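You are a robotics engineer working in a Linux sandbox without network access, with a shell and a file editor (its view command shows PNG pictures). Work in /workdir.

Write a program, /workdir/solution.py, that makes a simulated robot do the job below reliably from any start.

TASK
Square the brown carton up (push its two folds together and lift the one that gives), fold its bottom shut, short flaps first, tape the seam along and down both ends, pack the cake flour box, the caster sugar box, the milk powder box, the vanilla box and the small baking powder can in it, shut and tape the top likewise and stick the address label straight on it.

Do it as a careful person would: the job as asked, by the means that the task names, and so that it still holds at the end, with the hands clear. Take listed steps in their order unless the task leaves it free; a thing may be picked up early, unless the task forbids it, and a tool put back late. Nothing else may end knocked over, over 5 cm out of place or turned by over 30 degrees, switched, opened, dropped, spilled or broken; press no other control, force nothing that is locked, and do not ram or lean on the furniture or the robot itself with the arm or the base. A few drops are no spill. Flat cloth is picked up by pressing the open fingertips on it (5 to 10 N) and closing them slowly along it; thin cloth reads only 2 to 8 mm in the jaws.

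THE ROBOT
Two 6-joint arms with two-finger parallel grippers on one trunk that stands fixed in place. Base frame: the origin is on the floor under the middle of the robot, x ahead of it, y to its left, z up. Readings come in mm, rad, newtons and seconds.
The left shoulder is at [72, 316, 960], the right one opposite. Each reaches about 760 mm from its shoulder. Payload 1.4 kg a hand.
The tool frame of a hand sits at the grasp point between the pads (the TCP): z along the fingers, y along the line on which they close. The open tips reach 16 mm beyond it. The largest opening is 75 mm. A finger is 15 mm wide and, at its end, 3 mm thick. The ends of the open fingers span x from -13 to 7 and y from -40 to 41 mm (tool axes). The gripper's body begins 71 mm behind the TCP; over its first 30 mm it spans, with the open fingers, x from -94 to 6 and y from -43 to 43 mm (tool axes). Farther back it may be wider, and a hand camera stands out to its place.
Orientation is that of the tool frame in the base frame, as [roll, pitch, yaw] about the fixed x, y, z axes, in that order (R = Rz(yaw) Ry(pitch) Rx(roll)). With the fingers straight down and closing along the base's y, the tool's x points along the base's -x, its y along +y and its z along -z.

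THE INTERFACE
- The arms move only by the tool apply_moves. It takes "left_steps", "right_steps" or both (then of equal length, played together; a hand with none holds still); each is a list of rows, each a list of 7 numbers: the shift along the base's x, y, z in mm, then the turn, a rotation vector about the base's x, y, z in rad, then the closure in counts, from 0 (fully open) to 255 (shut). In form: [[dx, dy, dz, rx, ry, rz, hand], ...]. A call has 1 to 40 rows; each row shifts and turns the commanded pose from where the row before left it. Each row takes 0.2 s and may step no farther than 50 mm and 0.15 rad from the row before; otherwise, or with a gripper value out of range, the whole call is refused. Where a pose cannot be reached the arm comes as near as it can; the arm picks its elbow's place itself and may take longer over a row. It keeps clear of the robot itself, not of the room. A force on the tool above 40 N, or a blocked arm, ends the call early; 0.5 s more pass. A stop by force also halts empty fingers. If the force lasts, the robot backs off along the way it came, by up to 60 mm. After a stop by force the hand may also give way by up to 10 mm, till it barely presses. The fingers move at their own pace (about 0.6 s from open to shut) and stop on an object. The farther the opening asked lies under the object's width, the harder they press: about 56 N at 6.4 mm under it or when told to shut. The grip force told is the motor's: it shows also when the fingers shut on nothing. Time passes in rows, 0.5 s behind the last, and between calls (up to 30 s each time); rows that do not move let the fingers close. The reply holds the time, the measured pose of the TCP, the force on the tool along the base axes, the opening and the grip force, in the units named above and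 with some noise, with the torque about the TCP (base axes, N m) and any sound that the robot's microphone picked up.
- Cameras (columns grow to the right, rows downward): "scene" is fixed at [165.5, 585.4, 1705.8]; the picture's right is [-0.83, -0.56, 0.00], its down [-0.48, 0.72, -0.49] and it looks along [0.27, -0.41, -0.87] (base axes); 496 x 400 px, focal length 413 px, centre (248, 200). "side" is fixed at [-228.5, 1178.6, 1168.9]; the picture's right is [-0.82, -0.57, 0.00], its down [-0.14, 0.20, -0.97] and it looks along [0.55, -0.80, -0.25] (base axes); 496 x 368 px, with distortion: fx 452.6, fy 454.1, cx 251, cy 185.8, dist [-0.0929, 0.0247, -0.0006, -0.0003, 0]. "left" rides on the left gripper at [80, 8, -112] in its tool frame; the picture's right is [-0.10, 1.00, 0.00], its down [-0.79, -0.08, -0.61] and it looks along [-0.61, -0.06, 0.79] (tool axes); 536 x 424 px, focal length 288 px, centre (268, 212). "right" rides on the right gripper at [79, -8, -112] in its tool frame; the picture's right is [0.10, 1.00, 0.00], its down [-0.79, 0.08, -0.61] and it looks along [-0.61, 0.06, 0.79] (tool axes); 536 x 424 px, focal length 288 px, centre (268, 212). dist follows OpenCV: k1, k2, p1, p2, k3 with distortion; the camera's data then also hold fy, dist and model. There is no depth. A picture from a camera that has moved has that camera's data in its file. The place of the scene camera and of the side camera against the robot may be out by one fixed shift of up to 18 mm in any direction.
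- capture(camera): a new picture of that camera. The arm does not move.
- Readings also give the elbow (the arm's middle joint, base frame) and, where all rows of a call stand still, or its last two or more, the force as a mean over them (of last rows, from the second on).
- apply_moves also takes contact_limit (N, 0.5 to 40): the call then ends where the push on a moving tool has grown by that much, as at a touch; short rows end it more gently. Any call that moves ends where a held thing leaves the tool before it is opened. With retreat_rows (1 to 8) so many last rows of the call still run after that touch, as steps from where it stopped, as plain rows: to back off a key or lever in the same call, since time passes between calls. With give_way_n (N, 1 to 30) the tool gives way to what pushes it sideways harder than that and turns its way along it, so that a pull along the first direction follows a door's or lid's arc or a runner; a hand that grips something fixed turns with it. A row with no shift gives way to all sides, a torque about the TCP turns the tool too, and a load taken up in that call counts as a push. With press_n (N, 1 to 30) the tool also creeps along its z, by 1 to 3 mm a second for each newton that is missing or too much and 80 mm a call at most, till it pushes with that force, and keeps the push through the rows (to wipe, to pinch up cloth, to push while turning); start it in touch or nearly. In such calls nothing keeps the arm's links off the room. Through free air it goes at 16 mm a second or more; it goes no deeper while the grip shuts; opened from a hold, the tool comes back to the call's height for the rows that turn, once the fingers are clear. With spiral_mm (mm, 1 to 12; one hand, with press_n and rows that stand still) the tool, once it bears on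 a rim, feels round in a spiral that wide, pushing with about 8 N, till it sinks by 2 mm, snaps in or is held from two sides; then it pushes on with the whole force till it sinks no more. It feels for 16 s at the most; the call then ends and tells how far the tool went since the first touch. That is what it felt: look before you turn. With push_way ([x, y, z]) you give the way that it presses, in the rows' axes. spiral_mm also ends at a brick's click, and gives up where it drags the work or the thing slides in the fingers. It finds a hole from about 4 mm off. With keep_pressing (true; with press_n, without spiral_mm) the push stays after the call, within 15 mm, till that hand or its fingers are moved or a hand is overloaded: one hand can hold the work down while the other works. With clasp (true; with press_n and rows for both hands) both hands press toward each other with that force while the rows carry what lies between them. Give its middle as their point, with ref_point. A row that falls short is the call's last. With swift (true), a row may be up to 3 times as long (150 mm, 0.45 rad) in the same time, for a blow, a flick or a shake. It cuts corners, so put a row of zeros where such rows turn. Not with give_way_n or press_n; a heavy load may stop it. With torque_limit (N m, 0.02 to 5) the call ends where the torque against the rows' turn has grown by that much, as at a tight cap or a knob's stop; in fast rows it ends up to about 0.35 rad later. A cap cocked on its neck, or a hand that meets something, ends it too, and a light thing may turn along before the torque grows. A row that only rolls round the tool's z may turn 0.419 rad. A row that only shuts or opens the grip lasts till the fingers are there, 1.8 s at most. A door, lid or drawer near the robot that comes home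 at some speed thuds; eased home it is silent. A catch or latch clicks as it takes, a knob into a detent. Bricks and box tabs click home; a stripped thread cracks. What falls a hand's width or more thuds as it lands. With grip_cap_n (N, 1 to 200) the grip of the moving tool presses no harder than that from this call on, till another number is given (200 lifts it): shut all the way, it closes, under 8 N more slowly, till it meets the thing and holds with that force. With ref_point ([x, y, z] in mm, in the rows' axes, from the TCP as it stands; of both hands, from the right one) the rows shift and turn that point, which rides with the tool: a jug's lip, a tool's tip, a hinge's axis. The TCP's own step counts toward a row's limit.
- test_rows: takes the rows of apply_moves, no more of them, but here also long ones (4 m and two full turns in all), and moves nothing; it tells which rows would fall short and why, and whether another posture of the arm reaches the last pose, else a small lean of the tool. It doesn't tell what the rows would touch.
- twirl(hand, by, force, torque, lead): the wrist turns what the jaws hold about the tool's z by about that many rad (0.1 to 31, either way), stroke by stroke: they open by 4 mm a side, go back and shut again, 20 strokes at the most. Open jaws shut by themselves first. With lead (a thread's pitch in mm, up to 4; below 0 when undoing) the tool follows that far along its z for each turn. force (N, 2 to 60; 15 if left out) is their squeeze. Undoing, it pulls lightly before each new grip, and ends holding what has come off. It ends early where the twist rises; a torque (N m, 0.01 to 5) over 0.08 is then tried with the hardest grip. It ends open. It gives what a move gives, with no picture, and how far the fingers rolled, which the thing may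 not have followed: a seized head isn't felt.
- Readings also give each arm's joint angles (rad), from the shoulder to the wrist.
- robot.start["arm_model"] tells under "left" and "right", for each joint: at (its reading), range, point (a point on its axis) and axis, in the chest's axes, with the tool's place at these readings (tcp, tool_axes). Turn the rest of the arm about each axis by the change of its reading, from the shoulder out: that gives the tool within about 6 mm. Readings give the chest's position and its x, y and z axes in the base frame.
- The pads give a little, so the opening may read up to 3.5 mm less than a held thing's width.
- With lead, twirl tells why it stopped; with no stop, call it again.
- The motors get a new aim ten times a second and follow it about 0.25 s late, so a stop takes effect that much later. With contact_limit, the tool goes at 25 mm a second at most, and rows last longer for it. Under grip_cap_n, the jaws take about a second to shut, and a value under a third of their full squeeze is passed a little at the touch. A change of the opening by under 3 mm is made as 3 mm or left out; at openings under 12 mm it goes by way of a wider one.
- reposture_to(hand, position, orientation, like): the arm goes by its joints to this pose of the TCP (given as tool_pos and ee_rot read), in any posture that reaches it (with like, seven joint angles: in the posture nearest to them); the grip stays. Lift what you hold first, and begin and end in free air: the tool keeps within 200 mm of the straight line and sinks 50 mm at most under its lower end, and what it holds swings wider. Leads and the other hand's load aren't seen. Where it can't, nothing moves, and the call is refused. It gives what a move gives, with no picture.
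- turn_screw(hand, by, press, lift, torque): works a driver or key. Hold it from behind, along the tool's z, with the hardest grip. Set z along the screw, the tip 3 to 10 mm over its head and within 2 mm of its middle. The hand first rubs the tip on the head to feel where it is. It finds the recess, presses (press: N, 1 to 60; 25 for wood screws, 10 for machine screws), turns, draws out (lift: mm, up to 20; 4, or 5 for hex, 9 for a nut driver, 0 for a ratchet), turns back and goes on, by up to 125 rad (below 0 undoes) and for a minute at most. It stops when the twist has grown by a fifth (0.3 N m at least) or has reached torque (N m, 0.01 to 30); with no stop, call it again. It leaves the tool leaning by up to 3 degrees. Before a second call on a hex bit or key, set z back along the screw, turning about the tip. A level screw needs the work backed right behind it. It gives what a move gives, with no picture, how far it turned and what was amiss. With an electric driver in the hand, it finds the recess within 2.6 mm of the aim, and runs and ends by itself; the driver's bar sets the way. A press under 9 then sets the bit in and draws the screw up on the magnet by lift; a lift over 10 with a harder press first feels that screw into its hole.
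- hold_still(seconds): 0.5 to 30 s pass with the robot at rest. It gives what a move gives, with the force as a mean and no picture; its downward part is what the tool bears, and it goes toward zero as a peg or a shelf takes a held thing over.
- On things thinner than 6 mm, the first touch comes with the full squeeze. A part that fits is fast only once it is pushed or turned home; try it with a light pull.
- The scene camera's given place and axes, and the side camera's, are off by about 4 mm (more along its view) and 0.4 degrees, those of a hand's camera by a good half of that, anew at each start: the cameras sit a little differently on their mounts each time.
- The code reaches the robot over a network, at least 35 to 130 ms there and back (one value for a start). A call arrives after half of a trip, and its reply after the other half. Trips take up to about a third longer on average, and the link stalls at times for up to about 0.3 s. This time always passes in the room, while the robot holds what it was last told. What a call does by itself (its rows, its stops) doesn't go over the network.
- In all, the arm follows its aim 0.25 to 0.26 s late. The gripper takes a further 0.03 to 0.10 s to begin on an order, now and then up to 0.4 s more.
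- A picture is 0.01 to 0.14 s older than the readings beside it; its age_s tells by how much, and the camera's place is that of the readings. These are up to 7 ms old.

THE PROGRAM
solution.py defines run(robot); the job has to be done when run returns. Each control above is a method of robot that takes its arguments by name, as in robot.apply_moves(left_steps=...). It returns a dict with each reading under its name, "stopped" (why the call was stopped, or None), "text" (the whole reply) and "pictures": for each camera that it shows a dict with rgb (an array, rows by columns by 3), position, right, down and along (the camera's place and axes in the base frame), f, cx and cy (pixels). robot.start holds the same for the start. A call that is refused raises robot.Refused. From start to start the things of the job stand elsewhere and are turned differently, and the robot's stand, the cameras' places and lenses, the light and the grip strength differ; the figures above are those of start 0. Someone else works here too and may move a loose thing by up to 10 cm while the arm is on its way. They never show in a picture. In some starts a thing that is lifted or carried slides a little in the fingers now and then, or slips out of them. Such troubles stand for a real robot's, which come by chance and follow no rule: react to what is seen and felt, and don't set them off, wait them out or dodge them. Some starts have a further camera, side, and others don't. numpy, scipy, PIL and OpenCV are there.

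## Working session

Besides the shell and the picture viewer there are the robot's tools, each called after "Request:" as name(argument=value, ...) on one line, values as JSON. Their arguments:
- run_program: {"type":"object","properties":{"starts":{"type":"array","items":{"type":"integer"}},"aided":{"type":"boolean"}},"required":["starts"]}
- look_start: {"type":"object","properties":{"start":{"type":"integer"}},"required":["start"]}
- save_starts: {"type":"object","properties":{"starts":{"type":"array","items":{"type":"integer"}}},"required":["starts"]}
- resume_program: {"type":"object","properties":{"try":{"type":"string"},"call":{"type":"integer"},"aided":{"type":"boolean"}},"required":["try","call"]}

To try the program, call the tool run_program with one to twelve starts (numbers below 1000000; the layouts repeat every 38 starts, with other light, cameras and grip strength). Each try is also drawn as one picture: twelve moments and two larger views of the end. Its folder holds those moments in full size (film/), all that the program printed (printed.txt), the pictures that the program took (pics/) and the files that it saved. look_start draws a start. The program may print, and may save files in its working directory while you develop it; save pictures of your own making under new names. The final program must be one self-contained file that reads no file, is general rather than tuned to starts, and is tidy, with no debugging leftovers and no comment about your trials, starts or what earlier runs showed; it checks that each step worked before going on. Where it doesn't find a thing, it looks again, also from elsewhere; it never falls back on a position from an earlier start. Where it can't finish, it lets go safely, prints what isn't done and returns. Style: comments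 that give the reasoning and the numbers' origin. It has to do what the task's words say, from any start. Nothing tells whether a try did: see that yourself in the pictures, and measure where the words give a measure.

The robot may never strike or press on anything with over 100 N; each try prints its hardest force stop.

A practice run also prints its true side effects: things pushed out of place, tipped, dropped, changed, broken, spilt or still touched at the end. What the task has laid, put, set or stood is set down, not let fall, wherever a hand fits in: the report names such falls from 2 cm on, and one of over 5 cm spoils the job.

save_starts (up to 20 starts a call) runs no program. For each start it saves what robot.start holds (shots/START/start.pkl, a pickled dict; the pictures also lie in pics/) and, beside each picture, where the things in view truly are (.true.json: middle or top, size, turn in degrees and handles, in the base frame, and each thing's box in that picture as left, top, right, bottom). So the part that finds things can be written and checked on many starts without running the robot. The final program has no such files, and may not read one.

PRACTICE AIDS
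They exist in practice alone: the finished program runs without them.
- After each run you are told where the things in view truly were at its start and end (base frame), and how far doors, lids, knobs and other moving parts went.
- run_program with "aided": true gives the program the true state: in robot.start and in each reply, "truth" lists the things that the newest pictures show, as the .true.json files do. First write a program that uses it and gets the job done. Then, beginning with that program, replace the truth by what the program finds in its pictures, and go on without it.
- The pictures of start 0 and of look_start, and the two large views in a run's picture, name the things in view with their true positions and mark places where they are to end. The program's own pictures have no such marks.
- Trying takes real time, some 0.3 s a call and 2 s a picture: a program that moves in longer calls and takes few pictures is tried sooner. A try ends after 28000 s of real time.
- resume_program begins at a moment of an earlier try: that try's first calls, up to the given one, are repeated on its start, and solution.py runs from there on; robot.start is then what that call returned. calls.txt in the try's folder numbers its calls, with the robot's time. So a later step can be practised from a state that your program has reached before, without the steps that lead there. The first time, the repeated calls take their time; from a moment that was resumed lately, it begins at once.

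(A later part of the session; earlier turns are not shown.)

```bash
cd /workdir; cat src/k_move.py; cat src/j_tape.py
```

```text
# ----------------------------------------------------------------------------------------------
# Moving the erect carton with two fingertips: sliding it, turning it round, and turning it over.
# ----------------------------------------------------------------------------------------------
POKE_TURNS = [pointing(tilt, toward, roll) for tilt in range(0, 61, 15) for toward in range(0, 360 if tilt else 1, 30) for roll in range(0, 360, 30)]


def pokes(job, hand, spots):
    """The smoothest run of poses that keeps a fingertip on the spots (point, normal, carton), for as many as can be reached."""
    fixed, layers, total, last = job.room.boxes(but=(CARTON,)), [], None, None
    for p, normal, carton in spots:
        options, boxes = [], fixed + carton.boxes()
        for pose in (touching(p, normal, R) for R in POKE_TURNS if R[:, 2] @ normal < 0.1):
            q, room = joints_for(hand, *pose, job.arm[hand].offset)
            if room > 0.1 and (last is None or np.linalg.norm(last - q * JOINT_LEVER, axis=1).min() < 260):
                # The farther from the touch, the more room is asked for.
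                balls = arm_balls(hand, q, 0)
                far = np.linalg.norm(balls[:, :3] - p, axis=1)
                gap = gaps((balls + np.outer(np.minimum(0.12 * far, 16), (0, 0, 0, 1)))[far > 26], boxes).min()
                if gap > 0:
                    options.append((pose, q * JOINT_LEVER, 60 * max(0, 0.4 - room) + 6 * max(0, 4 - gap)))
        if not options:
            break
        poses, postures, costs = zip(*options)
        sums = np.zeros((len(poses), 1)) if last is None else total + (cdist(postures, last) / 20) ** 2
        total, last = sums.min(1) + costs, np.array(postures)
        layers.append((poses, sums.argmin(1)))
    way, k = [], layers and total.argmin()
    for poses, before in reversed(layers):
        way.insert(0, poses[k])
        k = before[k]
    return way


def push_along(job, states, spot, force, slack):
    """Take the carton through these states by two opposite fingertips; spot(carton) is the right one's (point, normal).

    Returns the plan, cut short where an arm's reach ends, as (states, stage(k, gap, force)).
    """
    spots = {RIGHT: [(*spot(state), state) for state in states]}
    spots[LEFT] = [(state.p + (p - state.p) * [-1, -1, 1], -normal, state) for p, normal, state in spots[RIGHT]]
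    ways = {hand: pokes(job, hand, spots[hand]) for hand in SIDE}
    count = min(map(len, ways.values()))

    def stage(k, gap, push=0.0):
        return {hand: (*shifted(ways[hand][k], gap * spots[hand][k][1]), -push * spots[hand][k][1]) for hand in SIDE}

    def act():
        for arm in job.arm.values():
            arm.grip, arm.touch = SHUT, TIP
        job.approach({hand: pose[:2] for hand, pose in stage(0, 20).items()})
        job.lead_both(stage(0, -slack), speed=40, wait=1)
        job.lead_both(*(stage(k, -slack, force) for k in range(count)), speed=60, wait=2)
        job.lead_both(stage(count - 1, 0), stage(count - 1, 22), speed=50)
        job.locate(CARTON, states[count - 1])

    return count, act


def on_the_way(carton, goal, turn, count):
    return [carton.put(*(carton.p + share * (goal.p - carton.p))[:2], azimuth(carton.along) + share * turn) for share in np.linspace(0, 1, count)]


def slide_carton(job, goal):
    """Clasp it by the middles of its end walls, or lower down where the flaps overhang them, and drag it."""
    states = on_the_way(job.carton, goal, azimuth(goal.along) - azimuth(job.carton.along), 4)
    plans = [push_along(job, states, lambda state: (state.p - (LONG / 2 + CARD) * state.along + height * Z, -state.along), 7, 4)
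             for height in (5, -15, -30)]
    count, act = max(plans, key=lambda plan: plan[0])
    require(count > 1, "the fingers cannot get at the carton's ends")
    act()


def turning_stroke(job, goal, most):
    """Push two opposite walls near their ends: that turns the carton anticlockwise about its middle."""
    carton, plans = job.carton, []
    for wall in WALLS:
        def spot(state, wall=wall):
            middle, normal, _, width = state.wall(wall)
            return middle + CARD * normal + (width / 2 - 22) * cross(Z, normal) + 22 * Z, normal

        # The right fingertip can follow its spot from the side near the robot round to the far side.
        start = azimuth(spot(carton)[0] - carton.p)
        turn = min(most, (-28 if wall in SIDE else -2) - start)
        if start > -135 and turn > 5:
            states = on_the_way(carton, goal, turn, int(turn / 14) + 2)
            count, act = push_along(job, states, spot, 0, 0)
            plans.append((turn * (count - 1) / (len(states) - 1), act))
    turn, act = max(plans, key=lambda plan: plan[0], default=(0, None))
    require(turn > 5, "the fingers cannot get at the carton's corners")
    act()


def turn_round(job, goal):
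    """Turn the carton anticlockwise till it stands as the goal does, with its ends swapped."""
    def missing():
        return (azimuth(goal.along) + 180 - azimuth(job.carton.along) + 45) % 360 - 45

    for _ in range(6):
        if missing() < 9:
            return job.note(CARTON, job.carton.ends_swapped())
        job.attempt("turn the carton round", lambda: turning_stroke(job, goal, missing()), done=lambda: missing() < 9)
    raise Trouble("could not turn the carton round")


def arrange(job, works, later=()):
    """See to it that the carton stands square, where these works can be done, and if it can be the later ones too."""
    for _ in range(2):
        carton = job.carton
        if not job.suits(works, carton):
            goal = job.standing_place(works, later, carton)
            elsewhere = distance(goal.pose, carton.pose) > 10
            if elsewhere and carton.firm:
                slide_carton(job, goal)
            elif elsewhere:
                carry(job, works, later)
        # Pushed at its ends, a carton that is more than 7 degrees out of square folds up.
        if not job.carton.firm and abs(job.carton.skew - 90) > 5:
            handle(job, SHEAR, job.carton)


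def clasp_stages(carton, tilts, heights, gap):
    """Both fingertips 42 mm under the carton's middle, and lifted by so much."""
    return [{hand: end_clasp(hand, carton.p + (height - 42) * Z, carton.along, gap, tilt) for hand, tilt in zip(SIDE, tilts)} for height in heights]


CLASP_TILTS = ((20, 34), (20, 45), (34, 34), (10, 45))
CLASP = Work(lambda carton, tilts: clasp_stages(carton, tilts, (0,), 24) + clasp_stages(carton, tilts, (87,), 0), CLASP_TILTS)
UNCLASP = Work(lambda carton, tilts: clasp_stages(carton, tilts, (89,), 24) + clasp_stages(carton, tilts, (158,), 0), CLASP_TILTS)


def overturned(carton):
    return carton.at(carton.p, rot(carton.along, 180) @ carton.R).faces_swapped().resting()


def find_either_way_up(job):
    return job.locate(CARTON, job.carton, overturned(job.carton))


def turn_over(job):
    """Lifted by two fingertips under its centre of gravity, the carton swings over between them by itself."""
    arrange(job, [CLASP])
    carton = job.carton
    goal = job.standing_place([UNCLASP], [*OPENING, *packing(job, SLOTS)], overturned(carton), range(100, 131, 5))
    (tilts,) = job.choose(Work(lambda state, tilts: CLASP.stages(state, tilts) + UNCLASP.stages(goal, tilts), CLASP_TILTS))
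    # 4 mm off the middle toward the robot, so that it tips away from the robot.
    start, end = carton.p - 4 * carton.away, goal.p + 12 * goal.away

    def stage(share, away, height, gap=-3.0, force=5.0):
        along = rot(Z, min(share / 0.6, 1) * (azimuth(goal.along) - azimuth(carton.along))) @ carton.along
        p = vec(*(start + share * (end - start))[:2], TABLE + height) + away * cross(along, Z)
        return {hand: (*end_clasp(hand, p, along, gap, tilt), force * (0.12 * Z - SIDE[hand] * along)) for hand, tilt in zip(SIDE, tilts)}

    low = carton.p[2] - 42 - TABLE
    for arm in job.arm.values():
        arm.grip, arm.touch = SHUT, TIP
    job.approach({hand: pose[:2] for hand, pose in stage(0, 0, low, 24).items()})
    job.lead_both(stage(0, 0, low, -5, 0), speed=40, wait=1)
    job.lead_both(stage(0, 0, low), speed=40, wait=2)
    job.lead_both(stage(0, 8, 112), speed=40)
    # Slowly, for nothing damps the swing. Its corners clear the table when the fingertips are 170 mm up.
    job.lead_both(stage(0.3, 0, 140), stage(0.6, -15, 170), speed=14, wait=8)
    job.note(CARTON, goal)
    for away, height in ((-22, 140), (-10, 118), (0, 99)):
        job.lead_both(stage(1, away, height), speed=25, wait=2)
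    job.lead_both(stage(1, 0, 101, 0, 0), stage(1, 0, 101, 25, 0), speed=50)
    require(UP not in find_either_way_up(job).taped, "the carton did not swing over")
# ----------------------------------------------------------------------------------------------
# Taping. The left hand holds the carton while the gun comes up the right end and along the seam.
# The left end is out of the gun's reach, so the carton is turned round for a second strip.
# ----------------------------------------------------------------------------------------------
GUN_WEIGHT = 4.3    # N, as the arm reads it; it acts 10 mm ahead of the gun's middle
GUN_BALLS = np.vstack([rod(HANDLE - 62 * X, HANDLE + 58 * X, 16, 6), rod(ROLL, ROLL, 60, 1), rod((100, -30, 0), (100, -30, 0), 32, 1),
                       rod(ROLLER - 16 * Z, ROLLER + 16 * Z, 14, 3)])
GUN_JAWS = 50


def has_gun(arm):
    """Its handle reads 22 mm."""
    return 18 < arm.width < 25


def grip_gun(job, grasp):
    arm = job.arm[RIGHT]
    arm.grip = jaws(GUN_JAWS)
    job.approach({RIGHT: shifted(grasp, 70 * Z)}, TAPE_GUN)
    job.lead(RIGHT, shifted(grasp, 30 * Z), wait=1)
    job.settle(RIGHT, tries=2)
    job.lead(RIGHT, grasp, speed=80, wait=1)
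    job.grip({RIGHT: SHUT}, wait=5)
    require(has_gun(arm), "the fingers missed the gun's handle")


def release_gun(job, gun):
    job.grip({RIGHT: jaws(GUN_JAWS)}, wait=3)
    job.arm[RIGHT].held = None
    job.shift(RIGHT, 80 * Z)
    return job.locate(TAPE_GUN, gun, hands=[RIGHT])


def gun_slide(gun, goal):
    """The gun's places on its way to the goal, turning about the roll."""
    turn, start, end = azimuth(gun.R.T @ goal.R[:, 0]), gun.p + gun.R @ ROLL, goal.p + goal.R @ ROLL
    places = [(start + share * (end - start), rot(Z, share * turn) @ gun.R) for share in np.linspace(0, 1, 7)]
    return [gun.at(roll - R @ ROLL, R) for roll, R in places]


def gun_work(grasps, *choices, enough=EASY):
    """The hand at, and over, each of the poses that grasps(gun, *choice) gives."""
    return Work(lambda *choice: [{RIGHT: shifted(grasp, height * Z)} for grasp in grasps(*choice) for height in (0, 72)],
                *choices, touches=(TAPE_GUN, "board", "table"), width=GUN_JAWS, enough=enough)


TAKING_GUN = gun_work(lambda gun: [gun_grasp(gun)])


def slide_gun(job, goal):
    """A slanted hand tips the gun a little, so it is slanted only if it cannot reach it otherwise."""
    gun = job.things[TAPE_GUN]
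    slant = job.choose(gun_work(lambda start, *slant: [gun_pivot_grasp(place, *slant) for place in (start, goal)],
                                (0, 12, -12, 22), (10, 25), enough=0), gun)
    grip_gun(job, gun_pivot_grasp(gun, *slant))
    job.lead(RIGHT, *(gun_pivot_grasp(place, *slant) for place in gun_slide(gun, goal)[1:]), speed=80, wait=2)
    require(gun_lies_at(release_gun(job, goal), goal), "the gun did not come along")


def gun_lies_at(gun, goal):
    return np.linalg.norm((gun.p - goal.p)[:2]) < 18 and abs(azimuth(gun.R.T @ goal.R[:, 0])) < 8


def move_gun(job, why, goal):
    job.attempt(why, lambda: slide_gun(job, goal), lambda: find_gun(job), lambda: gun_lies_at(job.things[TAPE_GUN], goal))


def gun_resting_place(job):
    """As the gun lies, the wrist cannot take it the way round that taping needs: turn it, and well out of the carton's way."""
    gun, board, places = job.gun_home, job.things["board"], []
    for turn, ahead, right in product(range(-30, -76, -5), range(-30, 91, 15), range(0, 81, 10)):
        R = rot(Z, turn) @ gun.R
        goal = gun.at(gun.p + gun.R @ (ROLL + vec(ahead, -right, 0)) - R @ ROLL, R)
        way = np.vstack([carried(GUN_BALLS, *place.pose) for place in gun_slide(gun, goal)[2:]])
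        on_board = np.abs((goal.p + R @ ROLLER - board.p) @ board.R)[:2] < (165, 135)
        if on_board.all() and job.room.clearance(way, but=(TAPE_GUN, CARTON, "board", "table")) > 6:
            places.append((goal, (170 - ahead - right) / 400 - turn / 1000))
    place = job.best_place([TAKING_GUN, gun_work(lambda goal: [gun_pivot_grasp(goal)])], places)
    require(place, "there is no room to turn the tape gun")
    return place


def have_gun(job, hold):
    arm, job.hold = job.arm[RIGHT], hold
    arm.load, arm.touch, arm.held = (GUN_WEIGHT, hold[0] + hold[1] @ (10 * X)), hold[0] + hold[1] @ ROLLER, carried(GUN_BALLS, *hold)


def measure_hold(job):
    """The gun may slide or droop between the jaws. The hand's camera sees its roll, free of any error of the arm."""
    arm, (p, R) = job.arm[RIGHT], job.hold
    require(has_gun(arm), "the gun slipped out of the fingers")
    arm.held = None
    view = job.look(RIGHT)
    (view.p, view.R), view.doubt = hold_of(view, arm.pose()), ON_HAND
    for slips in ([(0, 0)], product((0, 10, 20, -10), (0, 10, 20, -10))):
        guesses = [GUN.at(rot(Y, -droop) @ p + slide * X, rot(Y, -droop) @ R) for slide, droop in slips]
        fits = [fitted(guess, (4, 1.5, 4, 1, 3, 0.3), [view], [], CLOSE_REACHES) for guess in guesses]
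        gun, views = max(fits, key=lambda fit: merit(*fit, []))
        if merit(gun, views, []) > 0.33:
            return have_gun(job, gun.pose)
    have_gun(job, job.hold)


def take_gun(job):
    if not job.suits([TAKING_GUN], find_gun(job)):
        slide_gun(job, job.gun_rest)
    gun = job.things[TAPE_GUN]
    grip_gun(job, gun_grasp(gun))
    have_gun(job, hold_of(job.forget(TAPE_GUN), gun_grasp(gun)))
    job.shift(RIGHT, 70 * Z, speed=60, wait=2)
    measure_hold(job)


def put_gun_down(job):
    job.travel({RIGHT: shifted(holding(job.gun_rest, job.hold), 70 * Z)}, wait=1)
    measure_hold(job)
    arm, pose = job.arm[RIGHT], holding(job.gun_rest, job.hold)
    job.lead(RIGHT, shifted(pose, 14 * Z), wait=1)
    job.settle(RIGHT, tries=2)
    job.lead(RIGHT, shifted(pose, -2 * Z), speed=40, wait=1)
    arm.load = 0.0, 0 * Z
    job.lead(RIGHT, pose, speed=40, wait=1)
    release_gun(job, job.gun_rest)


def find_gun(job):
    """A gun that has slipped out lies under the hand, turned any way."""
    arm = job.arm[RIGHT]
    if arm.held is not None:
        arm.held, arm.load = None, (0.0, 0 * Z)
        job.note(TAPE_GUN, job.under_hand(RIGHT, job.gun_rest, job.hold))
    return job.locate(TAPE_GUN, *(job.things[TAPE_GUN].changed(vec(0, 0, 0, 0, 0, turn)) for turn in (0, 90, 180, 270)), hands=[RIGHT])


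STRADDLE = Work(lambda carton, lean: [{LEFT: astride(carton, height, lean)} for height in (0, 70)], (35, 42))
# The roller's way, as (along the seam, over the top, rake): to the end wall, up it, and round the corner in
# the air, since it would leap off the corner; then onto the top, along it, and up till the tape is cut.
TO_WALL, ON_WALL, UP_WALL = (-150, -49, -35), (-125, -49, -35), (-125, -25, -35)
STRIP_START, STRIP_END = -89, 50
ROUND_CORNER = (-128, -23, -35), (-138, -4, -30), (-132, 22, -15), (STRIP_START, 25, 5)
CUTTING = (STRIP_END, 12, 10), (STRIP_END, 46, 0), (STRIP_END - 12, 112, -20)
STRIP = Work(lambda carton: [{RIGHT: gun_grasp(gun_on(carton, *place))} for place in (TO_WALL, UP_WALL, *ROUND_CORNER[2:], *CUTTING[::2])],
             touches=(TAPE_GUN,))
TAPING = [STRADDLE, STRIP]


def hold_shut(job):
    """A fingertip on each long flap, 55 mm from its crease; the jaws close as the flaps go down."""
    carton, arm, (lean,) = job.carton, job.arm[LEFT], job.choose(STRADDLE)
    rest = min((carton.flaps[UP, NEAR] + carton.flaps[UP, FAR]) / 2, 80)

    def stage(angle, force, above=0.0):
        return (*astride(carton, 55 * cosd(angle) + CARD * (sind(angle) - 1) + above, lean), -force * Z,
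                jaws(2 * (FLAP - 55 * sind(angle) + CARD * cosd(angle))))

    arm.grip, arm.touch = OPEN, TOE
    job.approach({LEFT: stage(rest, 0, 34)[:2], RIGHT: job.arm[RIGHT].aim}, still=(RIGHT,))
    job.lead(LEFT, stage(rest, 0), speed=60, wait=1)
    job.lead(LEFT, *(stage(rest + share * (90 - rest), 14 * share * sind(rest + share * (90 - rest))) for share in np.linspace(0.2, 1, 5)),
             stage(90, 17), speed=30, wait=2)
    job.note(CARTON, carton.folded(near=90, far=90, left=90, right=90))
    require(arm.point(TOE)[2] < carton.top[2] + 7, "the long flaps did not go down")


def rolling(job, place, aside, inward=0.0, down=0.0):
    """The waypoint that has the roller at this place, pressing toward the left end and down."""
    return *holding(gun_on(job.carton, *place, aside), job.hold), inward * job.carton.along - down * Z


def roller_offset(job):
    arm = job.arm[RIGHT]
    return arm.point(arm.touch) - job.carton.top


def roll_braced(job, waypoints, force, **options):
    """The left hand meets the gun's push on the end wall with a force that rises to this."""
    brace = [(*job.arm[LEFT].aim, -17 * Z - force * (k == len(waypoints)) * job.carton.along) for k in range(1, len(waypoints) + 1)]
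    job.follow({RIGHT: waypoints, LEFT: brace}, **options)


def tape_up_wall(job):
    """The tape takes within 10 mm of the middle, and then rips off its roll audibly. Returns how far aside that was."""
    job.travel({RIGHT: rolling(job, TO_WALL, 0)[:2]}, wait=1)
    measure_hold(job)
    drift = 0.0
    for seam in (0, 0, -8, 8):
        aside, job.heard = seam - drift, ""
        job.lead(RIGHT, rolling(job, TO_WALL, aside))
        job.settle(RIGHT, tries=2)
        # It takes on a wall from 4.5 N and on the top from 3 N; the joints' friction may swallow 3 N more.
        roll_braced(job, [rolling(job, ON_WALL, aside, force) for force in (0, 7.5)], 4, speed=40, wait=2)
        job.lead(RIGHT, rolling(job, UP_WALL, aside, 7.5, -0.5), speed=40, wait=1)
        if "rip" in job.heard:
            return seam
        drift = roller_offset(job) @ job.carton.away - aside
        roll_braced(job, [rolling(job, place, aside) for place in (UP_WALL, TO_WALL)], 0, speed=60)
    raise Trouble("the tape does not take on the end wall")


def tape_along_top(job, seam):
    left, right, aside, down = job.arm[LEFT], job.arm[RIGHT], seam, 8.0
    roll_braced(job, [rolling(job, place, aside) for place in ROUND_CORNER], 0, speed=60, wait=1)
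    job.lead(RIGHT, rolling(job, (STRIP_START, 6, 5), aside), speed=40, wait=1)
    job.lead(RIGHT, rolling(job, (STRIP_START, 10, 5), aside, 0, down), speed=40, wait=2)
    for along in (-55, -15, STRIP_END):
        require(roller_offset(job)[2] > -4, "the roller ran off the top")
        if along == STRIP_END:
            # By now the tape holds the flaps, and the left hand is in the gun's way.
            job.lead(LEFT, (*left.aim, 0 * Z), shifted(left.aim, 40 * (Z + job.carton.along)), speed=100)
            job.travel({LEFT: PARKED[LEFT]})
        aside -= 0.7 * (roller_offset(job) @ job.carton.away - seam)
        down = np.clip(down + 0.7 * (7 - GUN_WEIGHT - right.force[2]), 6, 13)
        job.lead(RIGHT, rolling(job, (along, 10, 10), aside, 1, down), speed=60, wait=2)
    job.lead(RIGHT, *(rolling(job, place, aside) for place in CUTTING), speed=100, wait=1)


def tape_on(views, points, across, normal):
    """For each point of a line on the card, whether there is tape: it is far less blue than the card 44 mm to either side."""
    shown = np.zeros(len(points), bool)
    for view in views:
        pixels = view.project(points[:, None] + np.outer((-14, -8, 8, 14, -48, -40, 40, 48), across))
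        red, _, blue = np.moveaxis(cv2.remap(cv2.blur(view.rgb, (3, 3)), np.float32(pixels), None, cv2.INTER_LINEAR) + 10.0, -1, 0)
        blueness = np.log(blue / red)
        facing = unit(view.p - points[0]) @ normal > 0.2
        shown |= facing & view.shows(pixels).all(1) & (np.median(blueness[:, 4:], 1) - np.median(blueness[:, :4], 1) > 0.15)
    return shown


def check_strip(job):
    """The strip is to run from 40 mm down the right end to beyond the middle of the top."""
    carton, views = job.locate(CARTON), []
    corner = carton.top - (LONG / 2 + CARD) * carton.along
    for swing, along in ((45, 85), (15, 45), (70, 120)):
        views += job.pictures(corner + along * carton.along - 10 * Z, [RIGHT], swing, 420)
        on_top = tape_on(views, corner + np.outer(range(10, 131, 10), carton.along), carton.away, Z)
        on_wall = tape_on(views, corner - np.outer(range(12, 41, 7), Z), carton.away, -carton.along)
        if on_top.all() and on_wall.all():
            break
    if on_top.mean() > 0.5:
        job.note(CARTON, carton.folded(**dict.fromkeys(WALLS, 90)).but(taped=(*carton.taped, UP)))
    require(on_top.all() and on_wall.all(), "the tape has not taken everywhere")


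def tape_right_half(job, later):
    arrange(job, TAPING, later)
    take_gun(job)
    hold_shut(job)
    tape_along_top(job, tape_up_wall(job))
    put_gun_down(job)
    check_strip(job)


def tape_seam(job, later):
    def look_again():
        arm = job.arm[RIGHT]
        if arm.held is not None:
            (put_gun_down if has_gun(arm) else find_gun)(job)
        job.locate(CARTON)

    job.attempt("tape the seam", lambda: tape_right_half(job, []), look_again, tries=5)
    turn_round(job, job.standing_place(TAPING, later, job.carton))
    job.attempt("tape the seam's other half", lambda: tape_right_half(job, later), look_again, tries=5)
```

```bash
cd /workdir; cat src/b_robot.py src/f_poses.py
```

```text
# ----------------------------------------------------------------------------------------------
# Moving the soft arms to true poses.
# ----------------------------------------------------------------------------------------------
# A joint comes to rest this far behind its command, and farther for each N m that it bears; and it
# sags by so much whichever way it came (rad, fitted to some 400 free moves).
FRICTION_LAG, LAG_BY_LOAD = np.radians([[0.39, 0.52, 0.31, 0.74, 0.65, 0.74], [0, 0.07, 0.13, 0.33, 0.6, 0.5]])
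JOINT_SAG = np.radians([0, 0.13, 0.2, 0.1, 0, 0])
# Motor torque for each radian of lag (N m), from the lag under known loads.
STIFFNESS = vec(80, 80, 80, 10, 10, 10)
# Give of the gears between a motor and its link (rad for each N m), from bundle-adjusted pictures.
GEAR_GIVE = np.radians([0.04, 0.04, 0.04, 0.35, 0.8, 0.5])
OPEN, SHUT = 0, 255


def jaws(width):
    """The closure in counts for an opening in mm."""
    return int(round(255 * (1 - np.clip(width, 0, 75) / 75)))


class Arm:
    """What is known of one arm: how its true joints differ from the read ones, and its command."""

    def __init__(self, hand, reading):
        self.hand = hand
        self.offset = np.zeros(6)    # true minus read joint angles, found from pictures
        self.give = GEAR_GIVE.copy()
        self.mount = np.zeros(6)     # error of the camera's stated place (mm) and turn (rad), tool axes
        self.bias = np.zeros(6)      # lag that friction and load don't explain, learnt at the place of work
        self.way = np.zeros(6)       # the direction in which each joint moved last
        self.load = (0.0, np.zeros(3))    # weight (N) in the hand and its centre in tool axes
        self.held = None             # its shape, as balls in tool axes
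        self.push = np.zeros(3)      # force (N) that it is to exert
        self.touch = vec(-3, 0, 16)  # the point, in tool axes, with which it does so
        self.grip = jaws(reading[hand + "_grip_width"])
        self.read(reading)
        self.command = self.read_pose
        self.astray = False          # whether the robot has changed the command to one that it does not tell
        self.aim = self.pose()

    def read(self, reading):
        h = self.hand
        self.read_pose = (vec(*reading[h + "_tool_pos"]), Rotation.from_euler("xyz", reading[h + "_ee_rot"]).as_matrix())
        self.q = joints_for(h, *self.read_pose)[0]
        self.force = vec(*reading.get(h + "_mean force", reading[h + "_contact_force"]))
        self.width = reading[h + "_grip_width"]

    def load_torque(self, q):
        return torques(self.hand, q, -self.load[0] * Z, self.load[1]) - torques(self.hand, q, self.push, self.touch)

    def true_minus_read(self, q):
        return self.offset + self.give * (own_weight(self.hand, q) + self.load_torque(q))

    def pose(self):
        """The true pose of the tool."""
        return pose_at(self.hand, self.q + self.true_minus_read(self.q))

    def point(self, in_tool):
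        p, R = self.pose()
        return p + R @ in_tool

    def reading_for(self, pose):
        """The joint readings at which the tool truly has this pose."""
        q = joints_for(self.hand, *pose)[0]
        return q - self.true_minus_read(q)

    def room(self, pose):
        return joints_for(self.hand, *pose[:2], self.offset)[1]

    def balls(self, q=None):
        return arm_balls(self.hand, joints_for(self.hand, *self.aim)[0] if q is None else q, self.width, self.held)

    def command_for(self, q):
        load = self.load_torque(q)
        friction = FRICTION_LAG + LAG_BY_LOAD * np.abs(own_weight(self.hand, q) + load)
        return q + self.bias + self.way * friction - JOINT_SAG - load / STIFFNESS


def row(a, b):
    """The row that leads from one command (point, axes, closure) to the next."""
    return [*map(float, b[0] - a[0]), *map(float, rotvec(b[1] @ a[1].T)), int(round(b[2]))]


def between(a, b, t):
    return a[0] + (b[0] - a[0]) * t, turned(rotvec(b[1] @ a[1].T) * t) @ a[1]


def distance(a, b):
    return max(np.linalg.norm(a[0] - b[0]), 250 * np.linalg.norm(rotvec(a[1] @ b[1].T)))


def spaced(way, count=None):
    """Evenly spaced postures along a way through joint space, some 30 mm apart unless a count is given."""
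    gone = np.r_[0, np.cumsum(np.linalg.norm(np.diff(way, axis=0) * JOINT_LEVER, axis=1) + 1e-6)]
    at = np.linspace(0, gone[-1], 1 + (count or int(gone[-1] / 30) + 1))[1:]
    return np.column_stack([np.interp(at, gone, joint) for joint in np.transpose(way)])


class Robot:
    """Both arms, moved along true poses."""

    def __init__(self, link):
        self.link = link
        self.arm = {hand: Arm(hand, link.start) for hand in SIDE}
        self.reading = link.start
        self.room = Room()
        self.heard = ""

    def send(self, commands, **options):
        """Play up to 40 commands, each a row, for one hand or both."""
        rows = {hand + "_steps": list(map(row, [self.arm[hand].command, *steps], steps)) for hand, steps in commands.items()}
        try:
            self.reading = self.link.apply_moves(**rows, **options)
        except self.link.Refused as refusal:
            for hand in commands:
                self.arm[hand].aim = self.arm[hand].pose()
            raise Trouble(f"the robot refused a move ({refusal})") from None
        for arm in self.arm.values():
            arm.read(self.reading)
        self.heard += "".join(re.findall("heard:.*", self.reading["text"]))
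        stopped, short = self.reading["stopped"], re.search(r"out of reach.*?row (\d+)", self.reading["text"])
        for hand, steps in commands.items():
            arm = self.arm[hand]
            if stopped:
                # The robot has then set its command to the pose that it measured.
                arm.command, arm.aim, arm.push = arm.read_pose, arm.pose(), 0 * Z
            elif short:
                # Its command then ends somewhere within the row that fell short.
                last = int(short[1])
                arm.command, arm.aim, arm.astray = between(*[arm.command, *steps][last - 1:last + 1], 0.5), arm.pose(), True
            else:
                arm.command = steps[-1][:2]
            arm.grip = steps[-1][2]
        require(not stopped and not short, stopped or "a move fell short")

    def follow(self, paths, speed=150.0, wait=0, **options):
        """Lead the hands through their lists of waypoints (of equal length) in straight lines.

        A waypoint is a pose, to which the force that the hand is to exert and then its closure may
        be added. speed is in mm/s, a radian of turn counting as 250 mm. wait rows stand still at the end.
        """
        points = {hand: [] for hand in paths}
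        last = {hand: (*self.arm[hand].aim, self.arm[hand].push, self.arm[hand].grip) for hand in paths}
        for step in zip(*paths.values()):
            far = max(distance(point, last[hand]) for hand, point in zip(paths, step))
            count = max(1, int(np.ceil(far / min(0.2 * speed, 32.0) - 0.1)))
            for hand, point in zip(paths, step):
                a, b = last[hand], (*point, *last[hand][len(point):])
                points[hand] += [(*between(a, b, t), a[2] + (b[2] - a[2]) * t, a[3] + (b[3] - a[3]) * t)
                                 for t in np.arange(1, count + 1) / count]
                last[hand] = b
        for hand in paths:
            for point in points[hand]:
                if self.arm[hand].room(point[:2]) < -0.03:
                    raise Trouble(f"the {hand} arm cannot reach {np.round(point[0])}")
        commands = {}
        for hand in paths:
            arm = self.arm[hand]
            turning_point = arm.reading_for(arm.aim)
            commands[hand] = []
            for p, R, push, grip in points[hand] + points[hand][-1:] * wait:
                arm.aim, arm.push = (p, R), push
                q = arm.reading_for(arm.aim)
                # The allowance for friction swings over as a joint turns back, within 0.4 degrees.
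                arm.way = np.clip(arm.way + (q - turning_point) / 0.0035, -1, 1)
                turning_point = q
                commands[hand].append((*pose_at(hand, np.clip(arm.command_for(q), *(JOINT_RANGE + [0.01, -0.01]).T)), grip))
        self.play(commands, **options)

    def play(self, commands, **options):
        """Send commanded poses (and closures), splitting steps over the limits of 50 mm and 0.15 rad."""
        steps = {hand: [self.arm[hand].command] for hand in commands}
        for ends in zip(*commands.values()):
            starts = [steps[hand][-1] for hand in commands]
            parts = int(max(max(np.linalg.norm(b[0] - a[0]) / 49, np.linalg.norm(rotvec(b[1] @ a[1].T)) / 0.148)
                            for a, b in zip(starts, ends))) + 1
            for hand, a, b in zip(commands, starts, ends):
                steps[hand] += [(*between(a, b, (k + 1) / parts), (*b, self.arm[hand].grip)[2]) for k in range(parts)]
        for first in range(1, max(map(len, steps.values())), 40):
            self.send({hand: steps[hand][first:first + 40] for hand in steps}, **options)

    def lead(self, hand, *waypoints, **options):
        self.follow({hand: waypoints}, **options)

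    def lead_both(self, *stages, **options):
        """Each stage holds a waypoint for either hand."""
        self.follow({hand: [stage[hand] for stage in stages] for hand in SIDE}, **options)

    def shift(self, hand, by, **options):
        self.lead(hand, shifted(self.arm[hand].aim, by), **options)

    def swing(self, goals, **options):
        """Turn all joints evenly to the goals, which keeps them within their ranges."""
        ways = {hand: np.linspace(*(joints_for(hand, *end)[0] for end in (self.arm[hand].aim, goal)), 7)[1:]
                for hand, goal in goals.items()}
        self.follow({hand: [pose_at(hand, q) for q in way] for hand, way in ways.items()}, **options)

    def travel(self, goals, speed=220.0, **options):
        """Take hands to their goals by free ways: together if they stay apart, else one after the other."""
        goals = {hand: goal for hand, goal in goals.items() if distance(goal, self.arm[hand].aim) > 0.5}
        for hand in goals:
            self.arm[hand].bias = np.zeros(6)
        if len(goals) == 2:
            ways = {hand: self.room.route(self.arm[hand], goal, None) for hand, goal in goals.items()}
            count = max(len(spaced(way)) for way in ways.values())
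            ways = {hand: spaced(way, count) for hand, way in ways.items()}
            apart = [apartness(self.arm[LEFT].balls(a), self.arm[RIGHT].balls(b)) for a, b in zip(ways[LEFT], ways[RIGHT])]
            if min(apart) >= min(35, apart[0] - 2, apart[-1] - 2):
                return self.follow({hand: [pose_at(hand, q) for q in way] for hand, way in ways.items()}, speed, **options)
        # The hand whose goal lies farther from the other hand goes first.
        for hand in sorted(goals, key=lambda h: -apartness(self.arm[h].balls(joints_for(h, *goals[h][:2])[0]), self.arm[OTHER[h]].balls())):
            way = spaced(self.room.route(self.arm[hand], goals[hand], self.arm[OTHER[hand]].balls()))
            self.follow({hand: [pose_at(hand, q) for q in way]}, speed, **options)

    def settle(self, *hands, within=1.5, tries=3):
        """In free air: nudge the joints that friction has left off their aim."""
        for _ in range(tries):
            commands = {}
            for hand in hands:
                arm = self.arm[hand]
                p, R = arm.pose()
                if max(np.linalg.norm(p - arm.aim[0]), 120 * np.linalg.norm(rotvec(R @ arm.aim[1].T))) < within:
                    continue
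                q = arm.reading_for(arm.aim)
                error = q - arm.q
                off = np.abs(error) > np.radians([0.1, 0.12, 0.12, 0.25, 0.25, 0.4])
                onward = off & (error * arm.way > 0)
                arm.bias = np.clip(arm.bias + np.where(onward, 0.9 * error, 0.4 * error * off), -0.04, 0.04)
                arm.way = np.where(off & ~onward, 0.8 * np.sign(error), arm.way)
                commands[hand] = [pose_at(hand, arm.command_for(q))] * 2
            if not commands:
                return
            self.play(commands)

    def catch_up(self, hands, axes, within=3.0):
        """Under load the hands trail their aims: aim beyond by what is still missing along these axes."""
        arms = [self.arm[hand] for hand in hands]
        goals = [arm.aim[0] + arm.aim[1] @ arm.touch for arm in arms]
        for _ in range(2):
            missing = np.array([(goal - arm.point(arm.touch)) * axes for goal, arm in zip(goals, arms)])
            if np.linalg.norm(missing, axis=1).max() > within:
                self.follow({arm.hand: [shifted(arm.aim, by)] for arm, by in zip(arms, np.clip(0.8 * missing, -12, 12))}, speed=30, wait=2)

    def relax(self):
        """Both hands at once stop pushing and stay where they are; one alone would let the other lunge."""
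        self.lead_both({hand: (*arm.pose(), 0 * Z) for hand, arm in self.arm.items()}, speed=40, wait=1)

    def grip(self, closures, wait=2, **options):
        for hand, closure in closures.items():
            self.arm[hand].grip = closure
        self.play({hand: [self.arm[hand].command] * wait for hand in closures}, **options)

    def pause(self, seconds):
        self.link.hold_still(seconds=seconds)

    def look(self, hand):
        """A picture from a hand's camera, placed by the arm's true pose."""
        arm = self.arm[hand]
        view = View(self.link.capture(camera=hand)["pictures"][hand])
        p, R = arm.read_pose
        view.hand, view.q, view.torque = hand, arm.q, own_weight(hand, arm.q) + arm.load_torque(arm.q)
        view.on_tool = R.T @ (view.p - p), R.T @ view.R
        place(view, arm)
        other = self.arm[OTHER[hand]]
        view.free = clear_of_fingers(view.rgb.shape[:2], arm.width) & clear_of(view, other.balls() + [0, 0, 0, 14])
        if arm.held is not None:
            view.free &= clear_of(view, carried(arm.held, *arm.pose()))
        return view


def place(view, arm, play=0.0):
    """Set a hand picture's pose from its joint readings; play is an extra turn of each joint."""
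    p, R = pose_at(view.hand, view.q + arm.offset + arm.give * view.torque + play)
    view.p = p + R @ (view.on_tool[0] + arm.mount[:3])
    view.R = R @ turned(arm.mount[3:]) @ view.on_tool[1]
    # How far the camera may yet be shifted and turned: by the joints' play, and by 1 mm and 0.1 degrees more.
    by_play = camera_slopes(view)[0] * PLAY_SPREAD
    view.doubt = by_play @ by_play.T + np.diag(np.repeat([1, np.radians(0.1)], 3) ** 2)


def clear_of_fingers(shape, width):
    """Where a hand's picture is not hidden by its own gripper (outlines read off such pictures)."""
    hidden = np.zeros(shape, np.uint8)
    inward = 2.0 * (75 - width) / 2
    for side in (-1, 1):
        outline = [(76 - inward, 156), (58 - inward, 172), (58 - 1.3 * inward, 300), (250 - 2.2 * inward, 300)]
        cv2.fillConvexPoly(hidden, np.int32([(268 + side * u, v) for u, v in outline]), 1)
    return hidden == 0


def clear_of(view, balls):
    hidden = np.zeros(view.free.shape, np.uint8)
    for pixel, depth, radius in zip(view.project(balls[:, :3]), (balls[:, :3] - view.p) @ view.R[:, 2], balls[:, 3]):
        if depth > radius + 20:
            cv2.circle(hidden, np.int32(pixel).tolist(), int(1.15 * view.f * radius / depth), 1, -1)
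    return hidden == 0
# ----------------------------------------------------------------------------------------------
# How the hands meet the things. The angles keep the gripper's body and camera off the flaps.
# ----------------------------------------------------------------------------------------------
TIP = vec(-3, 0, 16)       # the middle of the shut fingers' end
TIP_CORNERS = np.array(list(product((-13, 7), (-3, 3), (16.0,))))
TOE = vec(7, 0, 16)        # the end of the fingers' straight side
SOLE = vec(-57, 0, -17)    # the middle of their sloping side, which is 110 mm long


def with_point(p, R, point=TIP):
    """The pose that puts a point of the tool at p."""
    return p - R @ point, R


def touching(p, normal, R):
    """The pose in which the shut fingers' foremost corner meets, at p, a face with this normal."""
    return with_point(p, R, TIP_CORNERS[np.argmin(TIP_CORNERS @ (normal @ R))])


def shifted(pose, by):
    return pose[0] + by, pose[1]


def backed(pose, by):
    return shifted(pose, -by * pose[1][:, 2])


def leaning(hand, along, lean, tilt):
    """Fingers down and closing along a line, their tips leant inward along it and tilted away from the robot."""
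    away = cross(along, Z)
    return rot(along, -tilt) @ rot(away, -SIDE[hand] * lean) @ pointing(0, azimuth(away))


def short_flap_push(carton, hand, angle, tilt, gap=0.0, out=56.0):
    """The fingertip on a short flap, so far out from the crease; the hand rights itself as it goes into the carton."""
    crease, way, normal = carton.flap(hand, angle)
    R = leaning(hand, carton.along, np.interp(angle, (-25, 0, 90, 150, 170), (42, 36, 24, 2, -4)), np.interp(angle, (45, 120), (tilt, 10)))
    return with_point(crease + out * way + (CARD + gap) * normal - 20 * carton.away, R, TIP - 3 * SIDE[hand] * Y)


def short_flap_splay(carton, hand, angle, tilt, gap=0.0):
    """The fingertip on a short flap's inner face."""
    crease, way, normal = carton.flap(hand, angle)
    R = leaning(hand, carton.along, np.interp(angle or 0, (-110, 0), (20, 2)), tilt)
    return touching(crease + 56 * way - gap * normal - 15 * (hand == RIGHT) * carton.away, -normal, R)


def flap_pinch(carton, wall, angle, lean, aside, out, bend=0.0):
    """The left jaws round a long flap, aside of its middle and so far out from its crease, leant from its left end."""
    crease, way, normal = carton.flap(wall, angle)
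    inward, along = -way * cosd(bend) - normal * sind(bend), carton.R[:, 0]
    return (crease + out * way + CARD / 2 * normal + aside * along,
            frame(inward * cosd(lean) - along * sind(lean), x=along * cosd(lean) + inward * sind(lean)))


def from_the_end(hand, along, lean):
    """Fingers closing across the seam, leant in from the hand's own end of it."""
    return frame(-Z * cosd(lean) - SIDE[hand] * along * sind(lean), x=SIDE[hand] * along)


def sole_down(p, toe_way, lean):
    """The sloping side laid level at p, the tips toward toe_way: a press 110 mm long."""
    return with_point(p, rot(toe_way, -lean) @ frame(toe_way * sind(37) - Z * cosd(37), x=toe_way), SOLE)


def astride(carton, height, lean):
    """The left fingertips to either side of the seam, 25 mm from its left end."""
    return with_point(carton.top + 85 * carton.along + height * Z, from_the_end(LEFT, carton.along, lean), TOE)


def holding(thing, hold):
    """The tool's pose when it has a thing there; hold is the thing's pose in tool axes."""
    R = thing.R @ hold[1].T
    return thing.p - R @ hold[0], R


def hold_of(thing, pose):
    return pose[1].T @ (thing.p - pose[0]), pose[1].T @ thing.R


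def gun_grasp(gun):
    """The handle taken close behind the roll, where the gun droops least, with the camera toward the roller."""
    return gun.p + gun.R @ vec(-42, HANDLE[1], -6), frame(-gun.R[:, 2], x=gun.R[:, 0])


def gun_pivot_grasp(gun, cant=0, tilt=10):
    """The handle taken the other way round, as the wrist's range allows it where the gun lies."""
    return gun.p + gun.R @ vec(-72, HANDLE[1], 0), gun.R @ rot(X, cant) @ pointing(tilt)


def gun_on(carton, along, height, rake, aside=0.0):
    """The gun with its roller's middle at this place over the seam; with a rake of 0 it points straight down."""
    ahead = -Z * cosd(rake) - carton.along * sind(rake)
    R = np.column_stack([ahead, cross(carton.R[:, 1], ahead), carton.R[:, 1]])
    return GUN.at(carton.top + along * carton.along + height * Z + aside * carton.away - R @ ROLLER, R)


def end_clasp(hand, p, along, gap, tilt):
    """A fingertip on an end wall, on the line through p."""
    s = SIDE[hand]
    return touching(p + s * (LONG / 2 + CARD + gap) * along, s * along, rot(Z, -s * 12) @ leaning(hand, along, 38, tilt))
```

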